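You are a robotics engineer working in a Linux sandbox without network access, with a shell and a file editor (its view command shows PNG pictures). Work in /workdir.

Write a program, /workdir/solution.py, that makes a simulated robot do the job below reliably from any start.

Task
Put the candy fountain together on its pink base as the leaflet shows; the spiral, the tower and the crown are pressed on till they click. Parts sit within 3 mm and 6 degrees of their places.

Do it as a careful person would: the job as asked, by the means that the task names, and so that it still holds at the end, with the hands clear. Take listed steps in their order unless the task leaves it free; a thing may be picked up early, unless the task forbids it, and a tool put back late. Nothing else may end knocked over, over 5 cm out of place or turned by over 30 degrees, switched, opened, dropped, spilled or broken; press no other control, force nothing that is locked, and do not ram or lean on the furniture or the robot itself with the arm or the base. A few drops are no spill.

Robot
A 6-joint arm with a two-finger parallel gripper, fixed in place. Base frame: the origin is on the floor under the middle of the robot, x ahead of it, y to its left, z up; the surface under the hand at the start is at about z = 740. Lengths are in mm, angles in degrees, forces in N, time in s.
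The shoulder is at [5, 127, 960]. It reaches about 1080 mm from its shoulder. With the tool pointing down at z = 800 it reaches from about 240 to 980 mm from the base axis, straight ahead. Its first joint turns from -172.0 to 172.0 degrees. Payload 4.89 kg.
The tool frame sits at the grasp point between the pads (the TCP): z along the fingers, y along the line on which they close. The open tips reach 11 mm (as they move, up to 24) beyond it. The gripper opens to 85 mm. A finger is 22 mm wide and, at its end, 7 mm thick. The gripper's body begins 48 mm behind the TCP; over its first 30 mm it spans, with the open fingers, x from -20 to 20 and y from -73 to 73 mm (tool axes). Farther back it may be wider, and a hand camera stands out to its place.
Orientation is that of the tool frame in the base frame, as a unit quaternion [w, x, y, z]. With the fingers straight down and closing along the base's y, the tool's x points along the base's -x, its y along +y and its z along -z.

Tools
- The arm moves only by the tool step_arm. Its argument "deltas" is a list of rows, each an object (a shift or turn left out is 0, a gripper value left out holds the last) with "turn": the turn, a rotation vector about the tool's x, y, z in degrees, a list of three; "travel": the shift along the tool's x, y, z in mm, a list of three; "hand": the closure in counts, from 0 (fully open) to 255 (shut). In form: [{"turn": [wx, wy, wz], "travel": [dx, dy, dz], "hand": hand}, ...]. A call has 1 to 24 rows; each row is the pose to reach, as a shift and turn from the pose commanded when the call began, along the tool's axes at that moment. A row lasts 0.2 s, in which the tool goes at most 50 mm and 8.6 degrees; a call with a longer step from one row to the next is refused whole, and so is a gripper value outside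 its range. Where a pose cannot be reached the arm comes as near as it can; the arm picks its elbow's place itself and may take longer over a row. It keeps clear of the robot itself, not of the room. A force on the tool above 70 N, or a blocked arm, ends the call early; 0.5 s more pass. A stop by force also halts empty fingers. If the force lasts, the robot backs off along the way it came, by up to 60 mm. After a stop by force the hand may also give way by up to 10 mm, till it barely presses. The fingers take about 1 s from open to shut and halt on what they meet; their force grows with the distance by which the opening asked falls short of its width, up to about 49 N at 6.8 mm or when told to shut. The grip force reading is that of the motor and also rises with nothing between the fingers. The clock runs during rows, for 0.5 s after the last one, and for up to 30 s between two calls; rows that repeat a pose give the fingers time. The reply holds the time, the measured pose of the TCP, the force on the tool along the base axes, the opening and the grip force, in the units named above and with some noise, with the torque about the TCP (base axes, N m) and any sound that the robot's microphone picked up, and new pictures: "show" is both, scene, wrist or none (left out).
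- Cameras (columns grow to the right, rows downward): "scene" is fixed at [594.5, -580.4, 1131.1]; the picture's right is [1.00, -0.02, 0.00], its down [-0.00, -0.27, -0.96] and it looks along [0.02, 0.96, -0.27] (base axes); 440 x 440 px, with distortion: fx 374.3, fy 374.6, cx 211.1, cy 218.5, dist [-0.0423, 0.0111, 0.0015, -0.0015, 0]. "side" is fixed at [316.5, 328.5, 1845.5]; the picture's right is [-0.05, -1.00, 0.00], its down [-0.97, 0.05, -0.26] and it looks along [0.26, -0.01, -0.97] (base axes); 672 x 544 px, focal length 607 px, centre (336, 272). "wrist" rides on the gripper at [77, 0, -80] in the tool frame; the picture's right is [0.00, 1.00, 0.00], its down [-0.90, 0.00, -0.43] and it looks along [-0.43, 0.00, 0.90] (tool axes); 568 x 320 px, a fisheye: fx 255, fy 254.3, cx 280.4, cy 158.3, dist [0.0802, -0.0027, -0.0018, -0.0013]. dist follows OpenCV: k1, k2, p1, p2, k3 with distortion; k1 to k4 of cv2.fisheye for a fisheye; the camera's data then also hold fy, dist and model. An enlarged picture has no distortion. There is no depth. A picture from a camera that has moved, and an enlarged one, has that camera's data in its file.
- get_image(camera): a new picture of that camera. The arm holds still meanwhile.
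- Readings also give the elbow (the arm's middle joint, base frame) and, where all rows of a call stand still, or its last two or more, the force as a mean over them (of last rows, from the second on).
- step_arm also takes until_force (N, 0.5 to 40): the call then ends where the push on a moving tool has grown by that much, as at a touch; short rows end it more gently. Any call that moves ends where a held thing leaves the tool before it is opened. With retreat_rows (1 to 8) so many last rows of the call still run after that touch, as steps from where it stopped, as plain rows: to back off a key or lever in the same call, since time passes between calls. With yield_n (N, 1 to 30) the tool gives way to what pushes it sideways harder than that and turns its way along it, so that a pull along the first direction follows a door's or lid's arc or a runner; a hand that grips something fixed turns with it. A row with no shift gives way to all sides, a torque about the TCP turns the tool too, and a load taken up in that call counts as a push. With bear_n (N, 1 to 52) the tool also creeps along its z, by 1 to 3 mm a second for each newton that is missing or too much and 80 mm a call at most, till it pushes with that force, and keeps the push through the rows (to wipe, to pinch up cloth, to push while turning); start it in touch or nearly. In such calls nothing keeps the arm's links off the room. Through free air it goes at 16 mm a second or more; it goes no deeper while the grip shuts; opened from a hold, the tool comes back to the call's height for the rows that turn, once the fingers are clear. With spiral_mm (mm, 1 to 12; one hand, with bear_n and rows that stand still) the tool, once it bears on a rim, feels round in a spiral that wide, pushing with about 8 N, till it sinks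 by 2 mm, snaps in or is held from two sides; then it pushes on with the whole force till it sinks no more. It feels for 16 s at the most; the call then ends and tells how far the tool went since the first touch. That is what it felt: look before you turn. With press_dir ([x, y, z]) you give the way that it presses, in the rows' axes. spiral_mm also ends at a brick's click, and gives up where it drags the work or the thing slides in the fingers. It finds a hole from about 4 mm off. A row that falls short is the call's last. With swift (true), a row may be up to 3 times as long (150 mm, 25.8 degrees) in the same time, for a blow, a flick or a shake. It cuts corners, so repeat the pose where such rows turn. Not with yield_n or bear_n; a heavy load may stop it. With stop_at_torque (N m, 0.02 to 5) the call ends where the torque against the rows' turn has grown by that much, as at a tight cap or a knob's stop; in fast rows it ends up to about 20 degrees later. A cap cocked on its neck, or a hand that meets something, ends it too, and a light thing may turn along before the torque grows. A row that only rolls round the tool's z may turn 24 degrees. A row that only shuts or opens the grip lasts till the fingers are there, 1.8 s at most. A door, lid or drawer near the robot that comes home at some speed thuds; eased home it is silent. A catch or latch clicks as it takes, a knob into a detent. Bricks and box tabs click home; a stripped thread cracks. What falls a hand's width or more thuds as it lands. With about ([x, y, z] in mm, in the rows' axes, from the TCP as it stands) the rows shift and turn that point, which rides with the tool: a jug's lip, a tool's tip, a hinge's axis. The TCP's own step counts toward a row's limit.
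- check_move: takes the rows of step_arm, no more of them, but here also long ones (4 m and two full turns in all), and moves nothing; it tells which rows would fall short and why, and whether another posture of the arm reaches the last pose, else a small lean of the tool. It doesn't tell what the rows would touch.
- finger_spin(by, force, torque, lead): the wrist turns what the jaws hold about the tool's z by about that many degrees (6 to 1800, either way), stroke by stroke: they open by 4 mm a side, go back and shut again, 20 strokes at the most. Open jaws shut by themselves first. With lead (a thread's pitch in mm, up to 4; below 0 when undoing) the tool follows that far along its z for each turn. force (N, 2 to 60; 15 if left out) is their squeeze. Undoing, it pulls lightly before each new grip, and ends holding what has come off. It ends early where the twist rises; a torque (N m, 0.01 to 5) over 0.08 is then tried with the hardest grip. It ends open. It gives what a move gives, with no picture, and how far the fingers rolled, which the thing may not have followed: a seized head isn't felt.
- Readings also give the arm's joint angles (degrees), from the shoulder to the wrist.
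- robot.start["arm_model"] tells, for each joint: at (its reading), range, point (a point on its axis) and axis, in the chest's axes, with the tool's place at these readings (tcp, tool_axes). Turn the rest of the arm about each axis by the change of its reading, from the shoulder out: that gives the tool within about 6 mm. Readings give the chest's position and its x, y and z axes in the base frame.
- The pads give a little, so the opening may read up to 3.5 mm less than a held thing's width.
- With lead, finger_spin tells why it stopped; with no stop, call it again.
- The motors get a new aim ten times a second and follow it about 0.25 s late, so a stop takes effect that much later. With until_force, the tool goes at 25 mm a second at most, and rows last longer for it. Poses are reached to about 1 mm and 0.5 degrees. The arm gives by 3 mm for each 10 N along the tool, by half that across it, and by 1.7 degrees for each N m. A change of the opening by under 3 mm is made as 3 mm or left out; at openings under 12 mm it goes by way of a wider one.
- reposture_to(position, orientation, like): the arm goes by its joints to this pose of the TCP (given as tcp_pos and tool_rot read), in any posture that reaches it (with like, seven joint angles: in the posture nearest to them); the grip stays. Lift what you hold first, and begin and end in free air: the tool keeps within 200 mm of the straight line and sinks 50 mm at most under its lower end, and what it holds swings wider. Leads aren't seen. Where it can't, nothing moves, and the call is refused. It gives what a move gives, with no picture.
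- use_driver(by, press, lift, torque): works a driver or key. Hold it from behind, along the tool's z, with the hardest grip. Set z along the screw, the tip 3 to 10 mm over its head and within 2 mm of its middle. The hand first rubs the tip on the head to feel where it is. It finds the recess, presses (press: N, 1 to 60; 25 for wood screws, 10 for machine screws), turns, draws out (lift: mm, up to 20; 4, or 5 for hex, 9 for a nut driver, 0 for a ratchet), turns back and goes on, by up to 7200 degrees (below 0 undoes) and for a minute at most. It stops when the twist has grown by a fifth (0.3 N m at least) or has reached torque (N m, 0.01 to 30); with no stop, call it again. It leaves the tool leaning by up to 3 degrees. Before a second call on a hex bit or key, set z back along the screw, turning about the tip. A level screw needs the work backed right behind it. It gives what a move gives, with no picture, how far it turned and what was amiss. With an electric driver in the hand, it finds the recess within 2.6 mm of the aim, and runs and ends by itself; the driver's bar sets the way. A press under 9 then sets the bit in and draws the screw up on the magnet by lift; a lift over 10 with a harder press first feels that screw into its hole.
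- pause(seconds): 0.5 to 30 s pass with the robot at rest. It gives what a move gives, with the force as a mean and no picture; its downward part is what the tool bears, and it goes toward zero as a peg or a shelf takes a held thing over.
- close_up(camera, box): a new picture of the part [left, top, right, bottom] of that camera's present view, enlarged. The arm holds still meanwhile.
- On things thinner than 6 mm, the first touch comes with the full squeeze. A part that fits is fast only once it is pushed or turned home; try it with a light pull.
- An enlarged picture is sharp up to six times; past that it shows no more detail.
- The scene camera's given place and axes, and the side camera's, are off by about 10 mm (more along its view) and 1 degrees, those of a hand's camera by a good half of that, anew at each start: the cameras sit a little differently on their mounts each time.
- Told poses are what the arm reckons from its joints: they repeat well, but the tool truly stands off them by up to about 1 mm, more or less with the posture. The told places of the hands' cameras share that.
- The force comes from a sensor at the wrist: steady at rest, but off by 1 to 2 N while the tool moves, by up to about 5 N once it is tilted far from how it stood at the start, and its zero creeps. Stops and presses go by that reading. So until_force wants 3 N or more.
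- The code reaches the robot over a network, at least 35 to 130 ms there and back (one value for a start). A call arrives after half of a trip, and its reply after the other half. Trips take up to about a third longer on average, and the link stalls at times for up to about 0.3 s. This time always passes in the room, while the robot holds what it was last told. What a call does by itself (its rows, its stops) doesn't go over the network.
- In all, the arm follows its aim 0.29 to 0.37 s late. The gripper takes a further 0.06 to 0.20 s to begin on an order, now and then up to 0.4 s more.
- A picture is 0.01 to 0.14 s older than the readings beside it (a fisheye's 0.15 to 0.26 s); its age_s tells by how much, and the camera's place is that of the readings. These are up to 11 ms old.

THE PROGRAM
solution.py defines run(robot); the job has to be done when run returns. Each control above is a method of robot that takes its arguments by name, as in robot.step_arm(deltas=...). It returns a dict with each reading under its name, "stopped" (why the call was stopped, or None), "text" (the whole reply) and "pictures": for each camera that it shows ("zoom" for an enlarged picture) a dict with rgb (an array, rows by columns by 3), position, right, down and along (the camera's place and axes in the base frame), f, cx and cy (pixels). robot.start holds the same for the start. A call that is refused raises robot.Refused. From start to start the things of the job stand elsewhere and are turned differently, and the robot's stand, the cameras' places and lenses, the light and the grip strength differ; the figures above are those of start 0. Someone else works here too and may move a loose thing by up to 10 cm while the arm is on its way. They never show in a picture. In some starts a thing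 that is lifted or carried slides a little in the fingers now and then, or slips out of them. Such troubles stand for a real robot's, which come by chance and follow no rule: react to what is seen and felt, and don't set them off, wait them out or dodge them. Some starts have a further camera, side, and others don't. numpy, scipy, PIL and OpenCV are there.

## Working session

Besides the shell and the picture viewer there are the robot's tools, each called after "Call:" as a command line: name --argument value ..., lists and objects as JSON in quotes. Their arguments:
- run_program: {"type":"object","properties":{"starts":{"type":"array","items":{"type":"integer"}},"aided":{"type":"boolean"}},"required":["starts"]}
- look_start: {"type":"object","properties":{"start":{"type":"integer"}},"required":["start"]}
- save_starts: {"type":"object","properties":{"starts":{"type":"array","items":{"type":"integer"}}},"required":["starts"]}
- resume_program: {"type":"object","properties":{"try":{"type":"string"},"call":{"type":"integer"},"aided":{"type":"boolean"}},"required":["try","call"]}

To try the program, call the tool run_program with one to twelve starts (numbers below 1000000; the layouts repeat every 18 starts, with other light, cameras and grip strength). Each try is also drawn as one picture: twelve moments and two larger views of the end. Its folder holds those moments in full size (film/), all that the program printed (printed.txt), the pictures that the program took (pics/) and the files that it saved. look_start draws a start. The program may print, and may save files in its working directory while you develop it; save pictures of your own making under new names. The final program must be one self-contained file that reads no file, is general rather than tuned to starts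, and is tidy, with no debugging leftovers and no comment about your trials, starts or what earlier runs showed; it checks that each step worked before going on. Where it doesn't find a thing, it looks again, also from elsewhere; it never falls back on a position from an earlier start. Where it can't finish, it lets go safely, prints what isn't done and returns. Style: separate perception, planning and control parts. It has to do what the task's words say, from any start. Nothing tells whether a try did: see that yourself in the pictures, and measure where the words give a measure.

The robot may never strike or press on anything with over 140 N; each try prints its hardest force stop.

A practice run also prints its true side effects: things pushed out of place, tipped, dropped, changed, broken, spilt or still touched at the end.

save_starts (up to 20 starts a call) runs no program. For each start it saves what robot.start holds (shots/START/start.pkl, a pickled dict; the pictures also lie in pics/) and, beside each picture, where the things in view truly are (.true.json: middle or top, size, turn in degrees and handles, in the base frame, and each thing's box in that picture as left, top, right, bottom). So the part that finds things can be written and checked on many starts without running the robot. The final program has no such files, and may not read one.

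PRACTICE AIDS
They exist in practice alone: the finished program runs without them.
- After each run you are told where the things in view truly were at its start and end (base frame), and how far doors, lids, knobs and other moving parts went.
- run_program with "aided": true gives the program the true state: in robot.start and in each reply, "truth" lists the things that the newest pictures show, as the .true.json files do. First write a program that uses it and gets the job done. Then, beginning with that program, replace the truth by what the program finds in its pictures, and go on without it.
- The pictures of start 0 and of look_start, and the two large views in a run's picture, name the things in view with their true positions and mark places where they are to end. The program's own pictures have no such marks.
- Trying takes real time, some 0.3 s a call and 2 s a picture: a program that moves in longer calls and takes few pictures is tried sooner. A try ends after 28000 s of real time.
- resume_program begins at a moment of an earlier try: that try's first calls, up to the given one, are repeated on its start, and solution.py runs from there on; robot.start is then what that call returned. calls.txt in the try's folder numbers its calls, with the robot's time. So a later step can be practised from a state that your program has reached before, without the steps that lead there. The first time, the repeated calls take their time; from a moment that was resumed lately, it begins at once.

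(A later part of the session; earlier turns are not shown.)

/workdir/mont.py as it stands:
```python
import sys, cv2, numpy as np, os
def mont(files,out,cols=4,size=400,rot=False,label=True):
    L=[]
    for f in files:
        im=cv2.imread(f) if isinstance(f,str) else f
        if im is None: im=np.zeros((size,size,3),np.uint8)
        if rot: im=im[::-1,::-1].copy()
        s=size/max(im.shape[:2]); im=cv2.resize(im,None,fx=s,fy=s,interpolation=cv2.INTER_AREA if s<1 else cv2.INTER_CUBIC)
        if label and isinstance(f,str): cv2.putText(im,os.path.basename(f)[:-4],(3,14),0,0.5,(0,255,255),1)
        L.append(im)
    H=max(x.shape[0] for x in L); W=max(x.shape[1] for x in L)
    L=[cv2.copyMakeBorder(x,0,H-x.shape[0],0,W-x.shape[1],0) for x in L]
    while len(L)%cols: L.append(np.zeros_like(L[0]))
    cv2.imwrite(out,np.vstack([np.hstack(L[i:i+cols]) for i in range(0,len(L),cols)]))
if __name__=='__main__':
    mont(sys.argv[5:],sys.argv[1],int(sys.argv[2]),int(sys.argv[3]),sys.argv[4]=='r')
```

View /workdir/view/b.png

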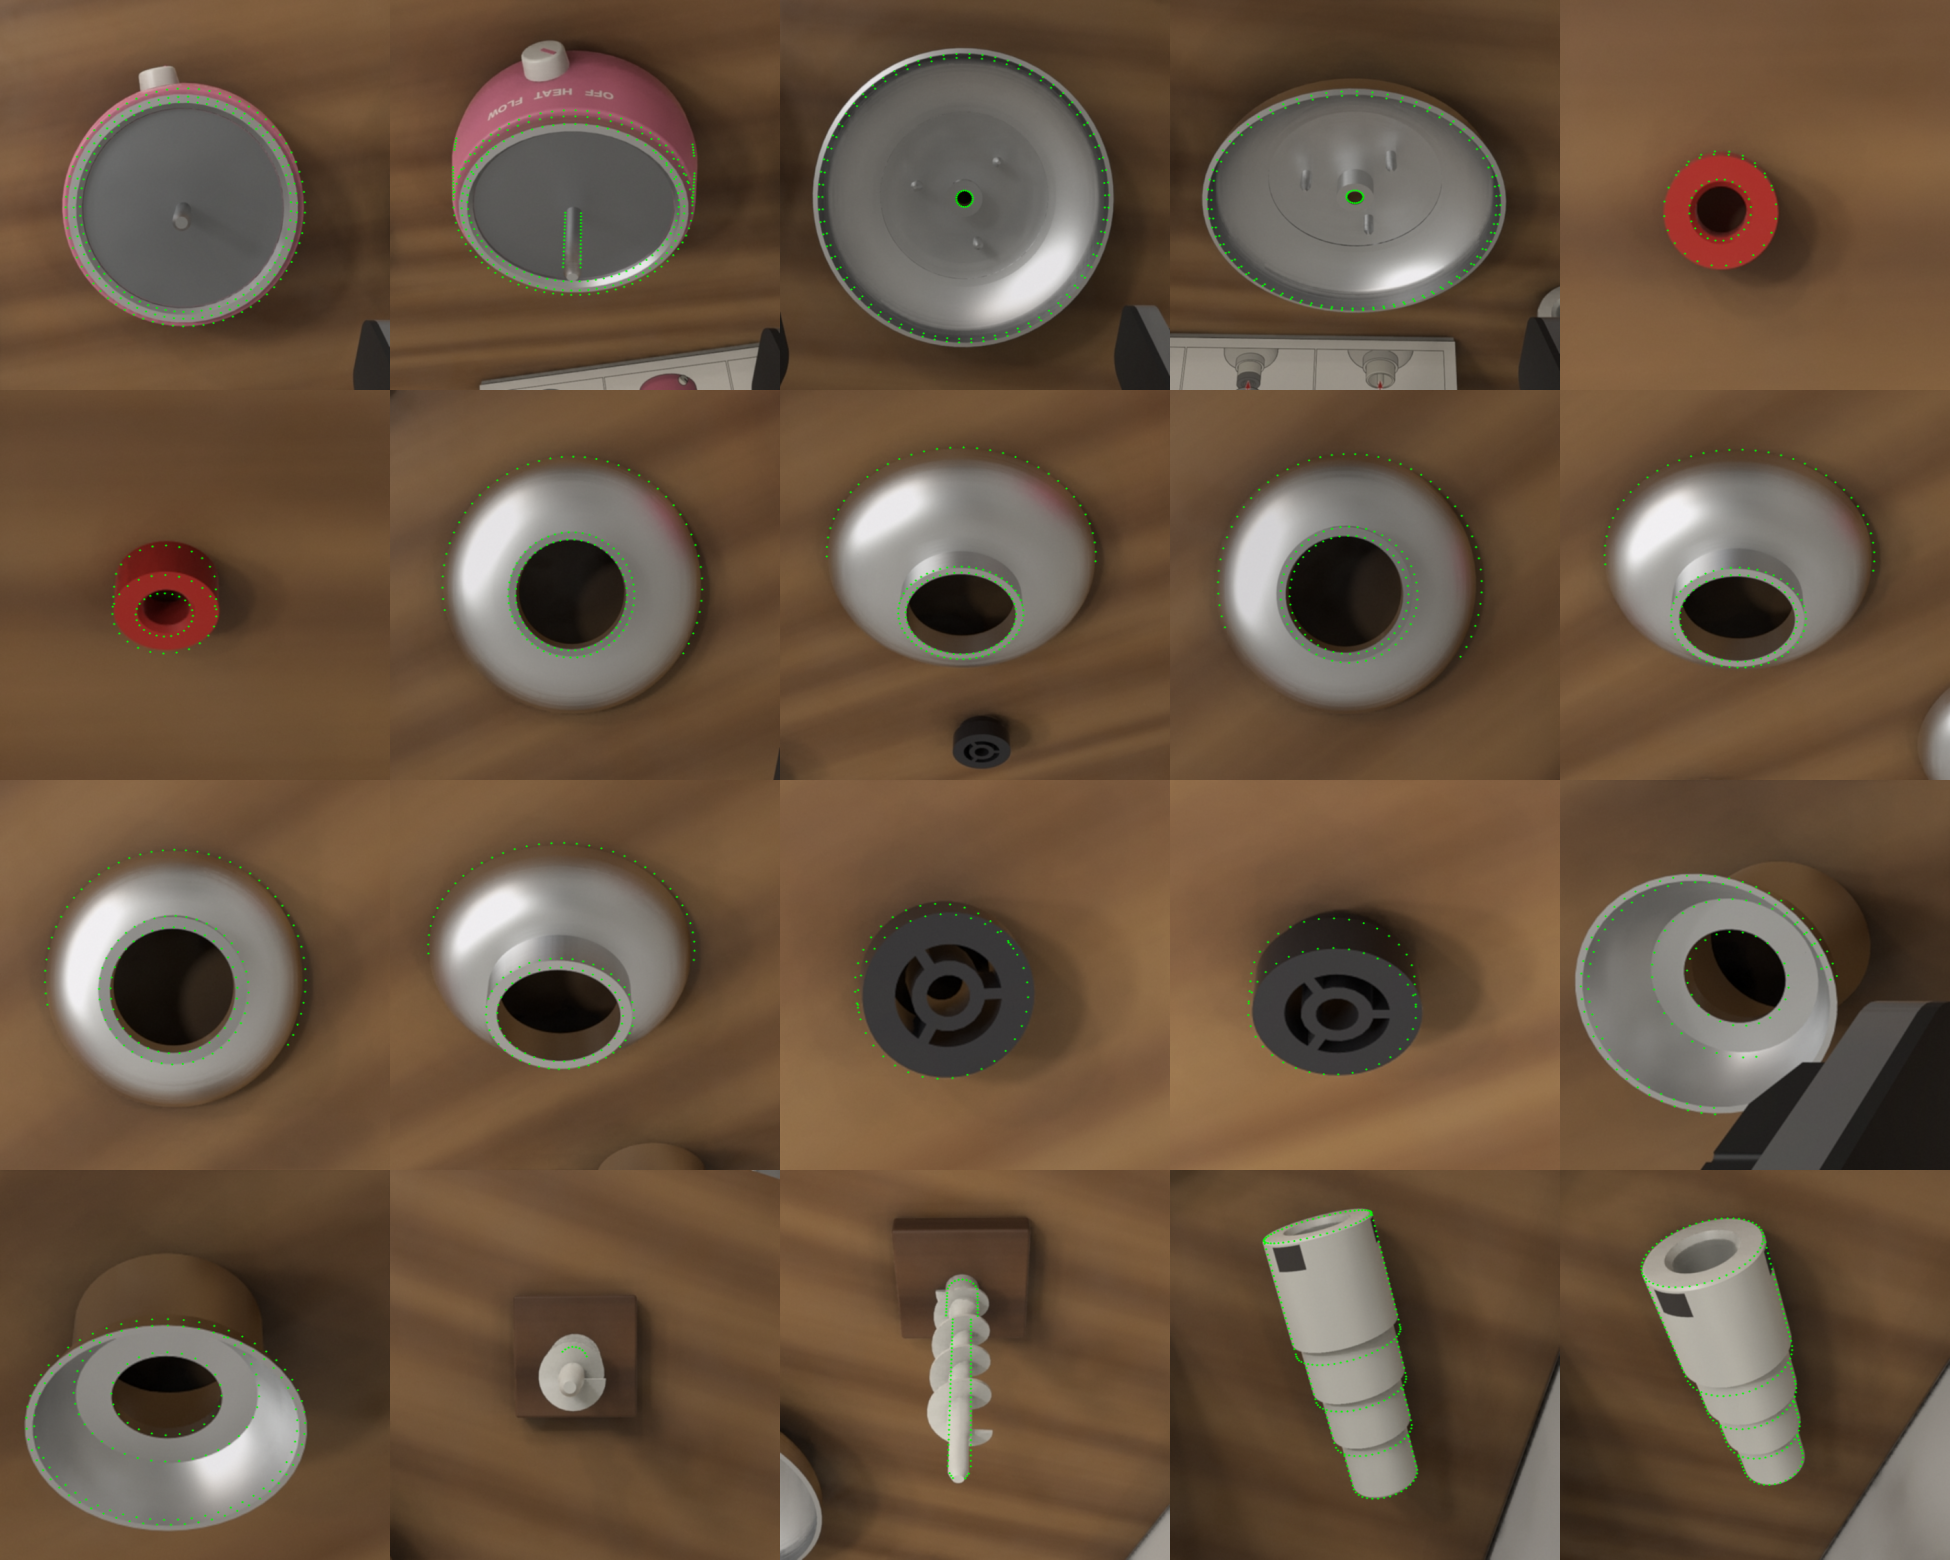

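```bash
cd /workdir && ls && cat src/a_head.py src/b_parts.py
```

```text
dev.py
lib0.py
mont.py
mount0.npy
pics
runs
shots
solution.py
src
start0
t1.py
view
"""Puts the candy fountain together on its pink base.

The file has five sections: the parts' shapes, perception (hand camera only), planning, control
and the job itself.  Lengths are in mm, forces in N; angles are in degrees where not said otherwise.
"""
import itertools
from collections import namedtuple

import cv2
import numpy as np
from scipy import ndimage
from scipy.spatial.transform import Rotation

UP = np.array([0.0, 0.0, 1.0])
EAST, NORTH = np.eye(3)[:2]


def unit(v):
    v = np.asarray(v, float)
    return v / np.maximum(np.linalg.norm(v, axis=-1, keepdims=True), 1e-12)


def turn(axis, degrees):
    """The rotation matrix for a turn about an axis."""
    return Rotation.from_rotvec(unit(axis) * np.radians(degrees)).as_matrix()


def heading(degrees):
    return np.array([np.cos(np.radians(degrees)), np.sin(np.radians(degrees)), 0.0])


def azimuth(v):
    return float(np.degrees(np.arctan2(v[1], v[0])))


def angle_between(a, b):
    return float(np.degrees(np.arccos(np.clip(unit(a) @ unit(b), -1.0, 1.0))))


def swing(a, b):
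    """The smallest rotation that takes direction a to direction b."""
    normal = np.cross(a, b)
    return turn(normal if np.linalg.norm(normal) > 1e-9 else across(a)[0], angle_between(a, b))


def across(axis):
    """Two unit vectors square to an axis and to each other; the first is level."""
    first = unit(np.cross(UP, axis)) if abs(axis[2]) < 0.9999 else EAST
    first = unit(first - axis * (first @ axis))
    return first, np.cross(axis, first)


def level_distance(a, b):
    return float(np.hypot(a[0] - b[0], a[1] - b[1]))


class Frame(namedtuple("Frame", "p R")):
    """A pose of the tool: its place and the matrix of its axes."""

    def points(self, local):
        return local @ self.R.T + self.p

    def local(self, points):
        return (points - self.p) @ self.R

    def shifted(self, shift):
        return Frame(self.p + shift, self.R)

    def backed(self, distance):
        return self.shifted(-distance * self.R[:, 2])


class Pose(namedtuple("Pose", "foot axis")):
    """A pose of a round part: the middle of its underside and the direction to its top."""

    def at(self, height):
        return self.foot + height * self.axis

    def shifted(self, shift):
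        return Pose(self.foot + shift, self.axis)

    def turned(self, rotation, pivot):
        return Pose(pivot + rotation @ (self.foot - pivot), rotation @ self.axis)

    def within(self, frame):
        return Pose(frame.local(self.foot), self.axis @ frame.R)

    def carried_by(self, frame):
        return Pose(frame.points(self.foot), frame.R @ self.axis)

    @property
    def tilt(self):
        return angle_between(self.axis, UP)


# ======================================================================================
# The parts
# ======================================================================================

class Shape:
    """A round part.

    section: its wall as (radius, height) corners, counter-clockwise.
    rings:   the circles (radius, height) that show as edges in a picture.
    flanks:  the stretches of wall whose outline shows as an edge.
    """

    def __init__(self, name, colour, section, rings, flanks=()):
        self.name, self.colour = name, colour
        self.section = np.array(section, float)
        self.rings = np.array(rings, float)
        self.flanks = np.array(flanks, float).reshape(-1, 2, 2)
        self.radius, self.height = self.section.max(axis=0)


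def tier_shape(name, radius, bore, height):
    """A dome under a short collar."""
    neck, shoulder = bore + 3.0, height - 8.0
    sweep = np.radians([0, 20, 40, 60, 90])
    dome = np.column_stack([neck + (radius - neck) * np.cos(sweep), shoulder * np.sin(sweep)])
    section = [*dome, (neck, height), (bore, height), (bore, shoulder - 1.0), *(dome[-2::-1] - [1.5, 0.0])]
    return Shape(name, "metal", section, [(bore, height), (neck, height), (radius, 0.0)])


BASE = Shape("base", "pink",
             [(0, 0), (60, 0), (67, 12), (66, 25), (61, 51), (60, 52), (60, 57), (56, 57), (54, 52),
              (4, 52), (4, 92), (2.7, 95), (0, 95)],
             [(60, 57), (56, 57), (54, 52), (60, 52)],
             [[(67, 12), (66, 25)], [(66, 25), (61, 51)], [(4, 52), (4, 92)]])
BASIN = Shape("basin", "metal",
              [(4.8, 0), (50, 0), (50, 5), (70, 16), (78, 26), (78, 36), (76, 36), (76, 27), (68, 17),
               (45, 3), (10, 3), (10, 15.5), (4.8, 15.5)],
              [(78, 36), (76, 36), (4.8, 15.5)])
SEAL = Shape("seal", "red",
             [(4.2, 0), (10, 0), (10, 9), (5.5, 9), (4.2, 7.7)],
             [(10, 9), (10, 0), (5.5, 9)], [[(10, 0), (10, 9)]])
SPIRAL = Shape("spiral", "white",
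               [(0, 0), (7, 0), (7, 20), (4, 20), (4, 108), (2, 112), (0, 112)],
               [(7, 0)], [[(7, 0), (7, 20)], [(4, 20), (4, 108)], [(4, 108), (2, 112)]])
TOWER = Shape("tower", "white",
              [(16, 0), (25, 0), (25, 56), (22, 56), (22, 80), (19, 80), (19, 104), (16, 104), (16, 128),
               (14, 128), (14, 2)],
              [(25, 0), (25, 56), (22, 80), (19, 104), (16, 128), (14, 128)],
              [[(25, 0), (25, 56)], [(22, 56), (22, 80)], [(19, 80), (19, 104)], [(16, 104), (16, 128)]])
LARGE = tier_shape("large tier", 60.5, 23.0, 32.0)
MEDIUM = tier_shape("medium tier", 49.5, 20.0, 29.0)
SMALL = tier_shape("small tier", 38.5, 17.0, 26.0)
GUIDE = Shape("guide", "black",
              [(4, 0), (11, 0), (13, 2), (13, 7), (16, 7), (16, 16), (4, 16)],
              [(16, 16), (16, 7)], [[(16, 7), (16, 16)]])
CROWN = Shape("crown", "metal",
              [(17, 0), (19.5, 0), (19.5, 20), (27, 31), (27, 32), (25.5, 32), (18.5, 22), (11, 22),
               (11, 20), (17, 20)],
              [(27, 32), (25.5, 32), (11, 22), (18.5, 22)])


def tip_reach(opening):
    """How far the fingertips reach beyond the TCP at an opening."""
    return float(np.interp(opening, [15, 21, 31, 41, 52.4, 68.3, 85.3], [24.5, 24.3, 23.8, 22.8, 20.8, 17.1, 11.2]))


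def finger_boxes(opening):
    """The fingers and their links as boxes (lowest and highest corner) in the tool's frame."""
    gap, tip = opening / 2.0, tip_reach(opening)
    right = [((-11, gap, tip - 38), (11, gap + 7.5, tip)),
             ((-8, gap + 7, tip - 38), (8, gap + 13, tip - 3)),
             ((-14, gap, tip - 50), (14, gap + 20, tip - 36)),
             ((-20, min(gap, 13), tip - 60), (20, gap + 31, tip - 42)),
             ((-20, 0, -78), (20, 60 + 0.15 * opening, -48))]
    boxes = [(np.array(low, float), np.array(high, float)) for low, high in right]
    mirror = np.array([1.0, -1.0, 1.0])
    return boxes + [(np.minimum(low * mirror, high * mirror), np.maximum(low * mirror, high * mirror))
                    for low, high in boxes]
```

```bash
cd /workdir && cat src/c_vision.py dev.py t1.py lib0.py
```

```text
# ======================================================================================
# Perception: pictures, and fitting a part's edges to them
# ======================================================================================

class View:
    """One picture of the hand camera.  mount is the error of its told pose: a turn (rad) and a shift."""

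    def __init__(self, picture, mount, tool=None, opening=0.0):
        self.picture, self.tool, self.opening = picture, tool, opening
        self.rgb = np.asarray(picture["rgb"], np.float32)
        self.tone = cv2.GaussianBlur(np.log(self.rgb + 20.0), (0, 0), 0.8)
        self.remount(mount)

    def remount(self, mount):
        picture = self.picture
        told = Rotation.from_matrix(np.column_stack([picture[k] for k in ("right", "down", "along")]))
        self.R = (told * Rotation.from_rotvec(mount[:3])).as_matrix()
        self.eye = np.asarray(picture["position"], float) + told.apply(mount[3:])

    def project(self, points):
        return pixels((points - self.eye) @ self.R, self.picture) - 0.5

    def grain(self, point):
        """The width of a pixel at a point."""
        return float(np.linalg.norm(point - self.eye)) / self.picture["f"]

    def shows(self, points, border=3.0):
        """Which points fall in the picture and are not behind the robot's own hand."""
        uv = self.project(points)
        rows, columns = self.rgb.shape[:2]
        seen = (uv > border).all(axis=-1) & (uv < [columns - 1 - border, rows - 1 - border]).all(axis=-1)
        if self.tool is not None:
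            seen[seen] = ~behind_hand(self.tool.local(points[seen]), self.tool.local(self.eye), self.opening)
        return seen

    def read(self, layer, points):
        """A layer of the picture at points in space."""
        uv = self.project(points).astype(np.float32)
        grid = uv.reshape(-1, uv.shape[-2], 2)
        found = cv2.remap(layer, grid, None, cv2.INTER_LINEAR, borderMode=cv2.BORDER_REPLICATE)
        return found.reshape(uv.shape[:-1] + layer.shape[2:])


def pixels(rays, lens):
    """Where rays, given in a camera's axes, meet its picture."""
    side, depth = rays[..., :2], rays[..., 2:]
    if lens.get("model") == "fisheye":
        off_axis = np.maximum(np.linalg.norm(side, axis=-1, keepdims=True), 1e-9)
        angle = np.minimum(np.arctan2(off_axis, depth), 1.5)
        flat = side / off_axis * angle * np.polyval([*lens["dist"][3::-1], 1.0], angle ** 2)
    else:
        flat = side / np.maximum(depth, 1.0)
    return flat * [lens["f"], lens.get("fy", lens["f"])] + [lens["cx"], lens["cy"]]


def behind_hand(points, eye, opening):
    """Which points, in the tool's frame, the fingers and their links hide from the eye."""
    hidden = np.zeros(len(points), bool)
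    rays = points - eye
    rays[np.abs(rays) < 1e-9] = 1e-9
    for low, high in finger_boxes(opening):
        first, second = (low - 1.0 - eye) / rays, (high + 1.0 - eye) / rays
        enter, leave = np.minimum(first, second).max(axis=1), np.maximum(first, second).min(axis=1)
        hidden |= (enter < leave) & (enter < 1.0) & (leave > 0.0)
    return hidden


def behind_part(points, eye, shape, pose):
    """Which points a round part hides from the eye."""
    start, rays = points - pose.foot, unit(eye - points)
    height, climb = (start @ pose.axis)[:, None], (rays @ pose.axis)[:, None]
    climb = np.where(np.abs(climb) < 1e-6, 1e-6, climb)
    start, rays = start - height * pose.axis, rays - climb * pose.axis
    a, b, c = ((u * v).sum(axis=1, keepdims=True) for u, v in ((rays, rays), (start, rays), (start, start)))
    (r1, h1), (r2, h2) = shape.section.T, np.roll(shape.section, -1, axis=0).T
    flat = np.abs(h2 - h1) < 1e-6
    reach = (h1[flat] - height) / climb
    radius = np.sqrt(np.maximum(a * reach ** 2 + 2 * b * reach + c, 0.0))
    hidden = ((reach > 0.8) & ((radius - r1[flat]) * (radius - r2[flat]) < 0)).any(axis=1)
    r1, h1, r2, h2 = r1[~flat], h1[~flat], r2[~flat], h2[~flat]
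    slope = (r2 - r1) / (h2 - h1)
    wall, growth = r1 + slope * (height - h1), slope * climb
    a, b, c = a - growth ** 2, b - wall * growth, c - wall ** 2
    a = np.where(np.abs(a) < 1e-9, 1e-9, a)
    square = b * b - a * c
    for sign in (-1.0, 1.0):
        reach = (-b + sign * np.sqrt(np.maximum(square, 0.0))) / a
        met = height + reach * climb
        hidden |= ((square > 0) & (reach > 0.8) & ((met - h1) * (met - h2) < 0)).any(axis=1)
    return hidden


def edges_of(shape, pose, eye):
    """Points on the edges that a part would show to an eye, with the edges' directions."""
    toward = eye - pose.foot
    eye_height = toward @ pose.axis
    toward = toward - eye_height * pose.axis
    eye_radius = max(np.linalg.norm(toward), 1e-6)
    first = toward / eye_radius if eye_radius > 1e-3 else across(pose.axis)[0]
    second = np.cross(pose.axis, first)
    points, directions = [], []
    for radius, height in shape.rings:
        angles = np.linspace(0, 2 * np.pi, int(np.clip(2.2 * radius, 24, 72)), endpoint=False)[:, None]
        points.append(pose.at(height) + radius * (np.cos(angles) * first + np.sin(angles) * second))
        directions.append(np.cos(angles) * second - np.sin(angles) * first)
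    for (r1, h1), (r2, h2) in shape.flanks:
        cosine = (r1 + (r2 - r1) / (h2 - h1) * (eye_height - h1)) / eye_radius
        if abs(cosine) < 0.97:
            count = int(max(3, abs(h2 - h1) / 2.5))
            shares = (np.arange(count)[:, None] + 0.5) / count
            for sign in (-1.0, 1.0):
                out = cosine * first + sign * np.sqrt(1 - cosine ** 2) * second
                run = (r2 - r1) * out + (h2 - h1) * pose.axis
                points.append(pose.at(h1) + r1 * out + shares * run)
                directions.append(np.tile(unit(run), (count, 1)))
    return np.vstack(points), np.vstack(directions)


def visible_edges(view, shape, pose, others=()):
    """The edge points that a view can show, the edges' directions and the directions across them."""
    points, directions = edges_of(shape, pose, view.eye)
    seen = view.shows(points)
    for other, other_pose in [(shape, pose), *others]:
        if seen.any():
            seen[seen] = ~behind_part(points[seen], view.eye, other, other_pose)
    points, directions = points[seen], directions[seen]
    normals = np.cross(directions, unit(points - view.eye))
    keep = np.linalg.norm(normals, axis=1) > 0.15
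    return points[keep], directions[keep], unit(normals[keep])


def edge_offsets(view, points, directions, normals, reach):
    """How far across each expected edge the nearest real one lies, and how sure that is (0 to 1)."""
    grain = view.grain(points.mean(axis=0))
    reach = max(reach, 1.5 * grain)
    step = max(0.7 * grain, reach / 20.0)
    count = int(np.ceil(reach / step)) + 3
    offsets = step * np.arange(-count, count + 1)
    line = points[:, None] + offsets[:, None] * normals[:, None]
    tone = sum(view.read(view.tone, line + side * grain * directions[:, None]) for side in (-2, 0, 2)) / 3
    slope = np.linalg.norm(tone[:, 3:] + tone[:, 2:-1] - tone[:, 1:-2] - tone[:, :-3], axis=2) / 2
    before, here, after = slope[:, :-2], slope[:, 1:-1], slope[:, 2:]
    middles = offsets[2:-3] + step / 2
    places = middles + 0.5 * step * np.clip((after - before) / np.maximum(2 * here - before - after, 1e-6), -1, 1)
    sure = np.where((here >= before) & (here > after), here ** 2 / (here ** 2 + EDGE_CONTRAST ** 2), 0.0)
    best = (sure * np.exp(-2.0 * (places / reach) ** 2)).argmax(axis=1)
    rows = np.arange(len(points))
    return places[rows, best], sure[rows, best]


EDGE_CONTRAST = 0.07
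import glob, pickle, json, os
from mont import mont
for _f in sorted(glob.glob('/workdir/src/*.py')): exec(compile(open(_f).read(), _f, 'exec'))
def oldview(f, mount=np.zeros(6), hand=True):
    d=pickle.load(open(f,'rb'))
    return View(d['pic'],mount,Frame(d['p'],d['R']) if hand else None,d['opening'])
def overlay(view, items, scale=1, text=None, others=()):
    im=view.rgb[:,:,::-1].astype(np.uint8).copy()
    if scale!=1: im=cv2.resize(im,None,fx=scale,fy=scale,interpolation=cv2.INTER_CUBIC)
    for shape,pose in items:
        P,D,N=visible_edges(view,shape,pose,[o for o in [*items,*others] if o[0] is not shape])
        if not len(P): continue
        for u in (view.project(P)+0.5)*scale-0.5: cv2.circle(im,(int(u[0]*16),int(u[1]*16)),14,(0,255,0),-1,cv2.LINE_AA,4)
    if text: cv2.putText(im,text,(3,im.shape[0]-8),0,0.6,(0,255,255),2)
    return im
from dev import *
S={'base':(BASE,[585.8,384.8,740]),'basin':(BASIN,[480,559,740]),'seal':(SEAL,[411,379,740]),'large':(LARGE,[745,261,740]),'medium':(MEDIUM,[672,109,740]),'small':(SMALL,[840,120,740]),'guide':(GUIDE,[853,309,740]),'crown':(CROWN,[936,165,740]),'feeder':(SPIRAL,[278,519,752])}
poses={k:Pose(np.array(v[1],float),UP) for k,v in S.items()}
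S['tower']=(TOWER,None); a=heading(75); poses['tower']=Pose(np.array([445,789,765.])-64*a,a)
views=[(k,oldview(f'runs/003_start0/{k}_{s}.pkl')) for k in S for s in('top','obl')]
mount=np.zeros(6)
for it,reach in enumerate([14,12,10,8,6,5,4,3,3,2,2,1.5,1,1,.7,.7]):
    A=[];b=[];W=[]
    for k,v in views:
        if k in('feeder','tower','guide','seal') and it<7: continue
        v.remount(mount)
        P,D,N=visible_edges(v,S[k][0],poses[k]); o,w=edge_offsets(v,P,D,N,reach)
        J=np.hstack([-np.cross(P-v.eye,N)@v.R,-N@v.R]); A.append(J);b.append(o);W.append(w/(1+(2*o/reach)**2))
    A=np.vstack(A);b=np.hstack(b);W=np.hstack(W)
    d=np.linalg.solve((A.T*W)@A+np.diag([1e4]*3+[.1]*3),(A.T*W)@b); mount+=d
    print(reach,np.round(np.degrees(mount[:3]),2),np.round(mount[3:],2),np.sqrt((W*b*b).sum()/W.sum()).round(2))
np.save('mount0.npy',mount)
for k,v in views: v.remount(mount)
mont([overlay(v,[(S[k][0],poses[k])]) for k,v in views],'view/b.png',5,390)
import numpy as np, cv2, pickle, json
from scipy.spatial.transform import Rotation as Rot
def qmat(q): return Rot.from_quat([q[1],q[2],q[3],q[0]]).as_matrix()
def frame(z, y):
    z=np.array(z,float); z/=np.linalg.norm(z)
    y=np.array(y,float); y-=z*(y@z); y/=np.linalg.norm(y)
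    return np.column_stack([np.cross(y,z),y,z])
def down(yaw, pitch=0):
    R=Rot.from_euler('z',yaw,degrees=True).as_matrix()@np.diag([-1.,1,-1])
    return R@Rot.from_euler('y',pitch,degrees=True).as_matrix()
class Arm:
    def __init__(s,robot):
        s.r=robot; s.last=robot.start; s.n=0
    @property
    def p(s): return np.array(s.last['tcp_pos'],float)
    @property
    def R(s): return qmat(s.last['tool_rot'])
    def move(s,p,R=None,hand=None,step=40,ang=7,**kw):
        p=np.array(p,float)
        if R is None: R=s.R
        while True:
            p0,R0=s.p,s.R
            d=R0.T@(p-p0); w=Rot.from_matrix(R0.T@R).as_rotvec(degrees=True)
            n=int(max(1,np.ceil(np.linalg.norm(d)/step),np.ceil(np.linalg.norm(w)/ang)))
            rows=[{'travel':list(map(float,d*k/n)),'turn':list(map(float,w*k/n))} for k in range(1,min(n,24)+1)]
            if hand is not None:
                for r in rows: r['hand']=hand
            s.last=s.r.step_arm(deltas=rows,**kw)
            if n<=24 or s.last['stopped']: return s.last
    def save(s,pic,name):
        cv2.imwrite(name+'.png',pic['rgb'][:,:,::-1])
        pickle.dump({'pic':pic,'p':s.p,'R':s.R,'opening':s.last['opening']},open(name+'.pkl','wb'))
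    def zoom(s,box,name,cam='wrist'):
        r=s.r.close_up(camera=cam,box=[int(b) for b in box]); s.save(r['pictures']['zoom'],name); return r
    def shot(s,name,cam='wrist'):
        r=s.r.get_image(camera=cam); s.save(r['pictures'][cam],name); return r
    def look(s,target,dist,yaw,elev):
        v=np.array([np.cos(np.radians(yaw))*np.cos(np.radians(elev)),np.sin(np.radians(yaw))*np.cos(np.radians(elev)),-np.sin(np.radians(elev))])
        R=down(yaw,-(90-25.4-elev))
        cam=np.array(target)-dist*v
        s.move(cam-R@np.array([77,0,-80.]),R)
    def wproj(s,X):
        pic={'right':[0,1,0],'down':[-.903,0,-.43],'along':[-.43,0,.903],'position':np.array([77,0,-80.]),'f':255,'fy':254.3,'cx':280.4,'cy':158.3,'dist':[0.0802,-0.0027,-0.0018,-0.0013]}
        R0=np.eye(3); p0=np.zeros(3)
        A=np.array([pic['right'],pic['down'],pic['along']])@R0@s.R.T
        c=s.p+s.R@R0.T@(pic['position']-p0)
        v=A@(np.array(X,float)-c)
        r=np.hypot(v[0],v[1]); th=np.arctan2(r,v[2]); k=pic['dist']
        td=th*(1+k[0]*th**2+k[1]*th**4+k[2]*th**6+k[3]*th**8)
        return np.array([pic['cx']+pic['f']*td*v[0]/max(r,1e-9),pic['cy']+pic['fy']*td*v[1]/max(r,1e-9)]),np.linalg.norm(v)
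    def zoom_at(s,X,rad,name):
        uv,d=s.wproj(X); h=255*rad/d
        return s.zoom([max(0,uv[0]-h),max(0,uv[1]-h),min(568,uv[0]+h),min(320,uv[1]+h)],name)
    def rows(s,rows,**kw):
        s.last=s.r.step_arm(deltas=rows,**kw); return s.last
    def goto(s,p,R=None,**kw):
        if R is None: R=s.R
        s.move(p,R,**kw)
        if not s.last['stopped']: s.move(p,R)
    def hand(s,w=None,c=None):
        if c is None: c=int(round(np.clip(255*(1-w/85.),0,255)))
        return s.rows([{'hand':c}])
    def brief(s,tag=''):
        l=s.last
        extra=[x for x in l['text'].split('\n') if x.split(':')[0] not in('time_s','tcp_pos','tool_rot','wrist_force','ft_torque','opening','grip_force','joint angles','elbow','chest position','chest axes',"joints allow a turn about the tool's z of")]
        print(tag,l['time_s'],l['tcp_pos'],'F',l['wrist_force'],'T',l['ft_torque'],'o',l['opening'],l['grip_force'],'|',[e.replace('the force on the tool changed by as much as was asked','F').replace("; the commanded pose now lies on the row's line, as far along as the tool got",'') for e in extra])
    def truth(s,name=None,cam='scene'):
        r=s.r.get_image(camera=cam)
        T={t['name']:t for t in r['truth']}
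        if name: 
            t=T.get(name); print('   truth',name,t and (t['centre'],t['tilt'],t['yaw'],t['foot_top_z']))
        return T
    def scene(s,X,name,h=45,cam='scene'):
        pic={'position':np.array([594.5,-580.4,1131.1]),'right':[0.9999,-0.0171,0],'down':[-0.0046,-0.2717,-0.9624],'along':[0.0164,0.9622,-0.2718],'f':374.3,'cx':211.1,'cy':218.5}
        v=np.array([pic['right'],pic['down'],pic['along']])@(np.array(X)-pic['position'])
        u=pic['cx']+pic['f']*v[0]/v[2]; w=pic['cy']+pic['f']*v[1]/v[2]
        s.zoom([u-h,w-h,u+h,w+h],name,cam)
def ext(w): return float(np.interp(w,[0,15,21,31,41,52.4,68.3,85.3],[24.5,24.5,24.3,23.8,22.8,20.8,17.1,11.2]))

def pick(a,xy,ztip,wopen,wgrip,yaw,name,zs=900,touch=False,shut=0):
    a.hand(w=wopen)
    a.move([a.p[0],a.p[1],max(zs,a.p[2])])
    a.goto([xy[0],xy[1],zs],down(yaw))
    z=ztip+ext(wgrip)
    a.goto([xy[0],xy[1],z+22],down(yaw))
    a.move([xy[0],xy[1],z-(10 if touch else 0)],down(yaw),until_force=4,step=4); a.brief(name+' down')
    if touch: a.move(a.p+[0,0,1.5])
    a.hand(w=shut); a.brief(name+' shut')
    z=a.p[2]
    a.move(a.p+[0,0,25],step=3); a.brief(name+' lift')
    a.shot(name+'_held')
    return z
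```

View /workdir/start0/pics/000_scene.png

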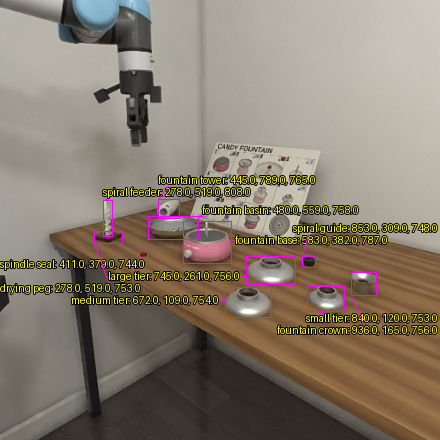

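View /workdir/start0/pics/000_wrist.png

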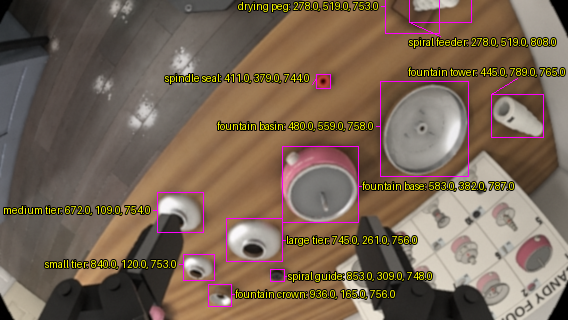

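View /workdir/start0/pics/000_side.png

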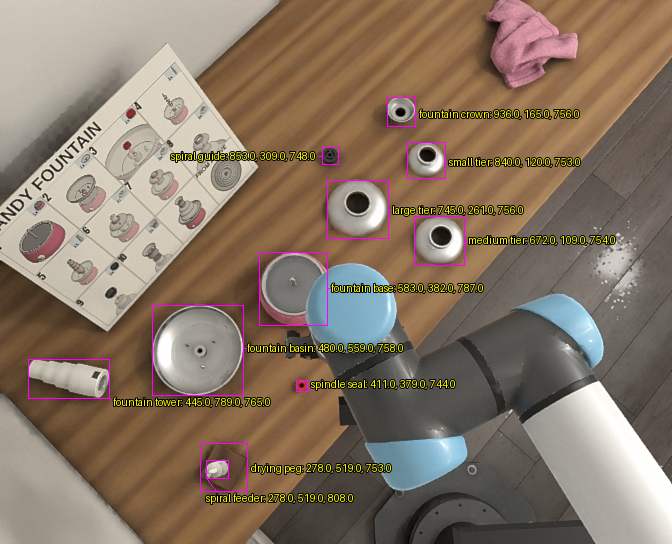

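```bash
cd /workdir && python3 - <<'E'
from mont import mont
import glob
fs=[f'runs/003_start0/{k}_{s}.png' for k in ['base','basin','large'] for s in ('top','obl')]
mont(fs,'view/a.png',3,568)
fs=[f'runs/003_start0/{k}_{s}.png' for k in ['crown','guide','seal','feeder','tower','small'] for s in ('top','obl')]
mont(fs,'view/b.png',4,450)
E
cat shots/0/pics/*wrist*.true.json | head -c 2500; ls runs runs/003_start0
```

```text
{"time_s": 0.0, "things": [{"name": "fountain base", "centre": [583.0, 382.0, 787.0], "size": [134.0, 142.0, 95.0], "yaw": -45.0, "tilt": 0, "foot_top_z": [740.0, 835.0], "box": [282, 146, 358, 222]}, {"name": "fountain basin", "centre": [480.0, 559.0, 758.0], "size": [156.0, 156.0, 36.0], "yaw": 36.0, "tilt": 0, "foot_top_z": [740.0, 776.0], "box": [380, 81, 468, 176]}, {"name": "spindle seal", "centre": [411.0, 379.0, 744.0], "size": [20.0, 20.0, 9.0], "yaw": 42.0, "tilt": 0, "foot_top_z": [740.0, 749.0], "box": [316, 74, 330, 88]}, {"name": "large tier", "centre": [745.0, 261.0, 756.0], "size": [121.0, 121.0, 32.0], "yaw": -36.0, "tilt": 0, "foot_top_z": [740.0, 772.0], "box": [226, 218, 282, 261]}, {"name": "medium tier", "centre": [672.0, 109.0, 754.0], "size": [99.0, 99.0, 29.0], "yaw": -77.0, "tilt": 0, "foot_top_z": [740.0, 769.0], "box": [157, 192, 203, 232]}, {"name": "small tier", "centre": [840.0, 120.0, 753.0], "size": [77.0, 77.0, 26.0], "yaw": 133.0, "tilt": 0, "foot_top_z": [740.0, 766.0], "box": [183, 254, 214, 280]}, {"name": "spiral guide", "centre": [853.0, 309.0, 748.0], "size": [32.0, 32.0, 16.0], "yaw": -9.0, "tilt": 0, "foot_top_z": [740.0, 756.0], "box": [270, 269, 284, 281]}, {"name": "spiral feeder", "centre": [278.0, 519.0, 808.0], "size": [24.0, 24.0, 112.0], "yaw": -27.0, "tilt": 0, "foot_top_z": [752.0, 864.0], "box":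 [409, -21, 471, 22]}, {"name": "fountain tower", "centre": [445.0, 789.0, 765.0], "size": [50.0, 50.0, 128.0], "yaw": 75.0, "tilt": 90, "foot_top_z": [740.0, 790.0], "box": [491, 94, 543, 137]}, {"name": "fountain crown", "centre": [936.0, 165.0, 756.0], "size": [54.0, 54.0, 32.0], "yaw": -4.0, "tilt": 0, "foot_top_z": [740.0, 772.0], "box": [208, 284, 231, 306]}, {"name": "drying peg", "centre": [278.0, 519.0, 753.0], "size": [60.0, 60.0, 26.0], "yaw": -27.0, "tilt": 0, "foot_top_z": [740.0, 766.0], "box": [385, -28, 439, 33]}]}runs:
002_start0
003_start0
005_start0
006_start0
007_start0
007_start3
007_start9
008_start0
009_start0
010_start0
011_start0
012_start0
013_start0

runs/003_start0:
base_obl.pkl
base_obl.png
base_oblc.pkl
base_oblc.png
base_sc.png
base_scene.pkl
base_scene.png
base_top.pkl
base_top.png
basin_obl.pkl
basin_obl.png
basin_oblc.pkl
basin_oblc.png
basin_sc.png
basin_scene.pkl
basin_scene.png
basin_top.pkl
basin_top.png
basin_topc.pkl
basin_topc.png
calls.txt
cell_00.pkl
cell_00.png
cell_01.pkl
cell_01.png
cell_02.pkl
cell_02.png
cell_03.pkl
cell_03.png
cell_10.pkl
cell_10.png
cell_11.pkl
cell_11.png
cell_12.pkl
cell_12.png
cell_13.pkl
cell_13.png
cell_20.pkl
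cell_20.png
cell_21.pkl
cell_21.png
cell_22.pkl
cell_22.png
cell_23.pkl
cell_23.png
crown_obl.pkl
crown_obl.png
crown_sc.png
crown_scene.pkl
crown_scene.png
crown_top.pkl
crown_top.png
feeder_obl.pkl
feeder_obl.png
feeder_sc.png
feeder_scene.pkl
feeder_scene.png
feeder_top.pkl
feeder_top.png
film
film.png
guide_obl.pkl
guide_obl.png
guide_sc.png
guide_scene.pkl
guide_scene.png
guide_top.pkl
guide_top.png
large_obl.pkl
large_obl.png
large_sc.png
large_scene.pkl
large_scene.png
large_top.pkl
large_top.png
leaf.pkl
leaf.png
medium_obl.pkl
medium_obl.png
medium_sc.png
medium_scene.pkl
medium_scene.png
medium_top.pkl
medium_top.png
peg_obl.pkl
peg_obl.png
peg_scene.pkl
peg_scene.png
peg_top.pkl
peg_top.png
pics
printed.txt
seal_obl.pkl
seal_obl.png
seal_sc.png
seal_scene.pkl
seal_scene.png
seal_top.pkl
seal_top.png
small_obl.pkl
small_obl.png
small_sc.png
small_scene.pkl
small_scene.png
small_top.pkl
small_top.png
solution.py
tower_obl.pkl
tower_obl.png
tower_sc.png
tower_scene.pkl
tower_scene.png
tower_top.pkl
tower_top.png
```

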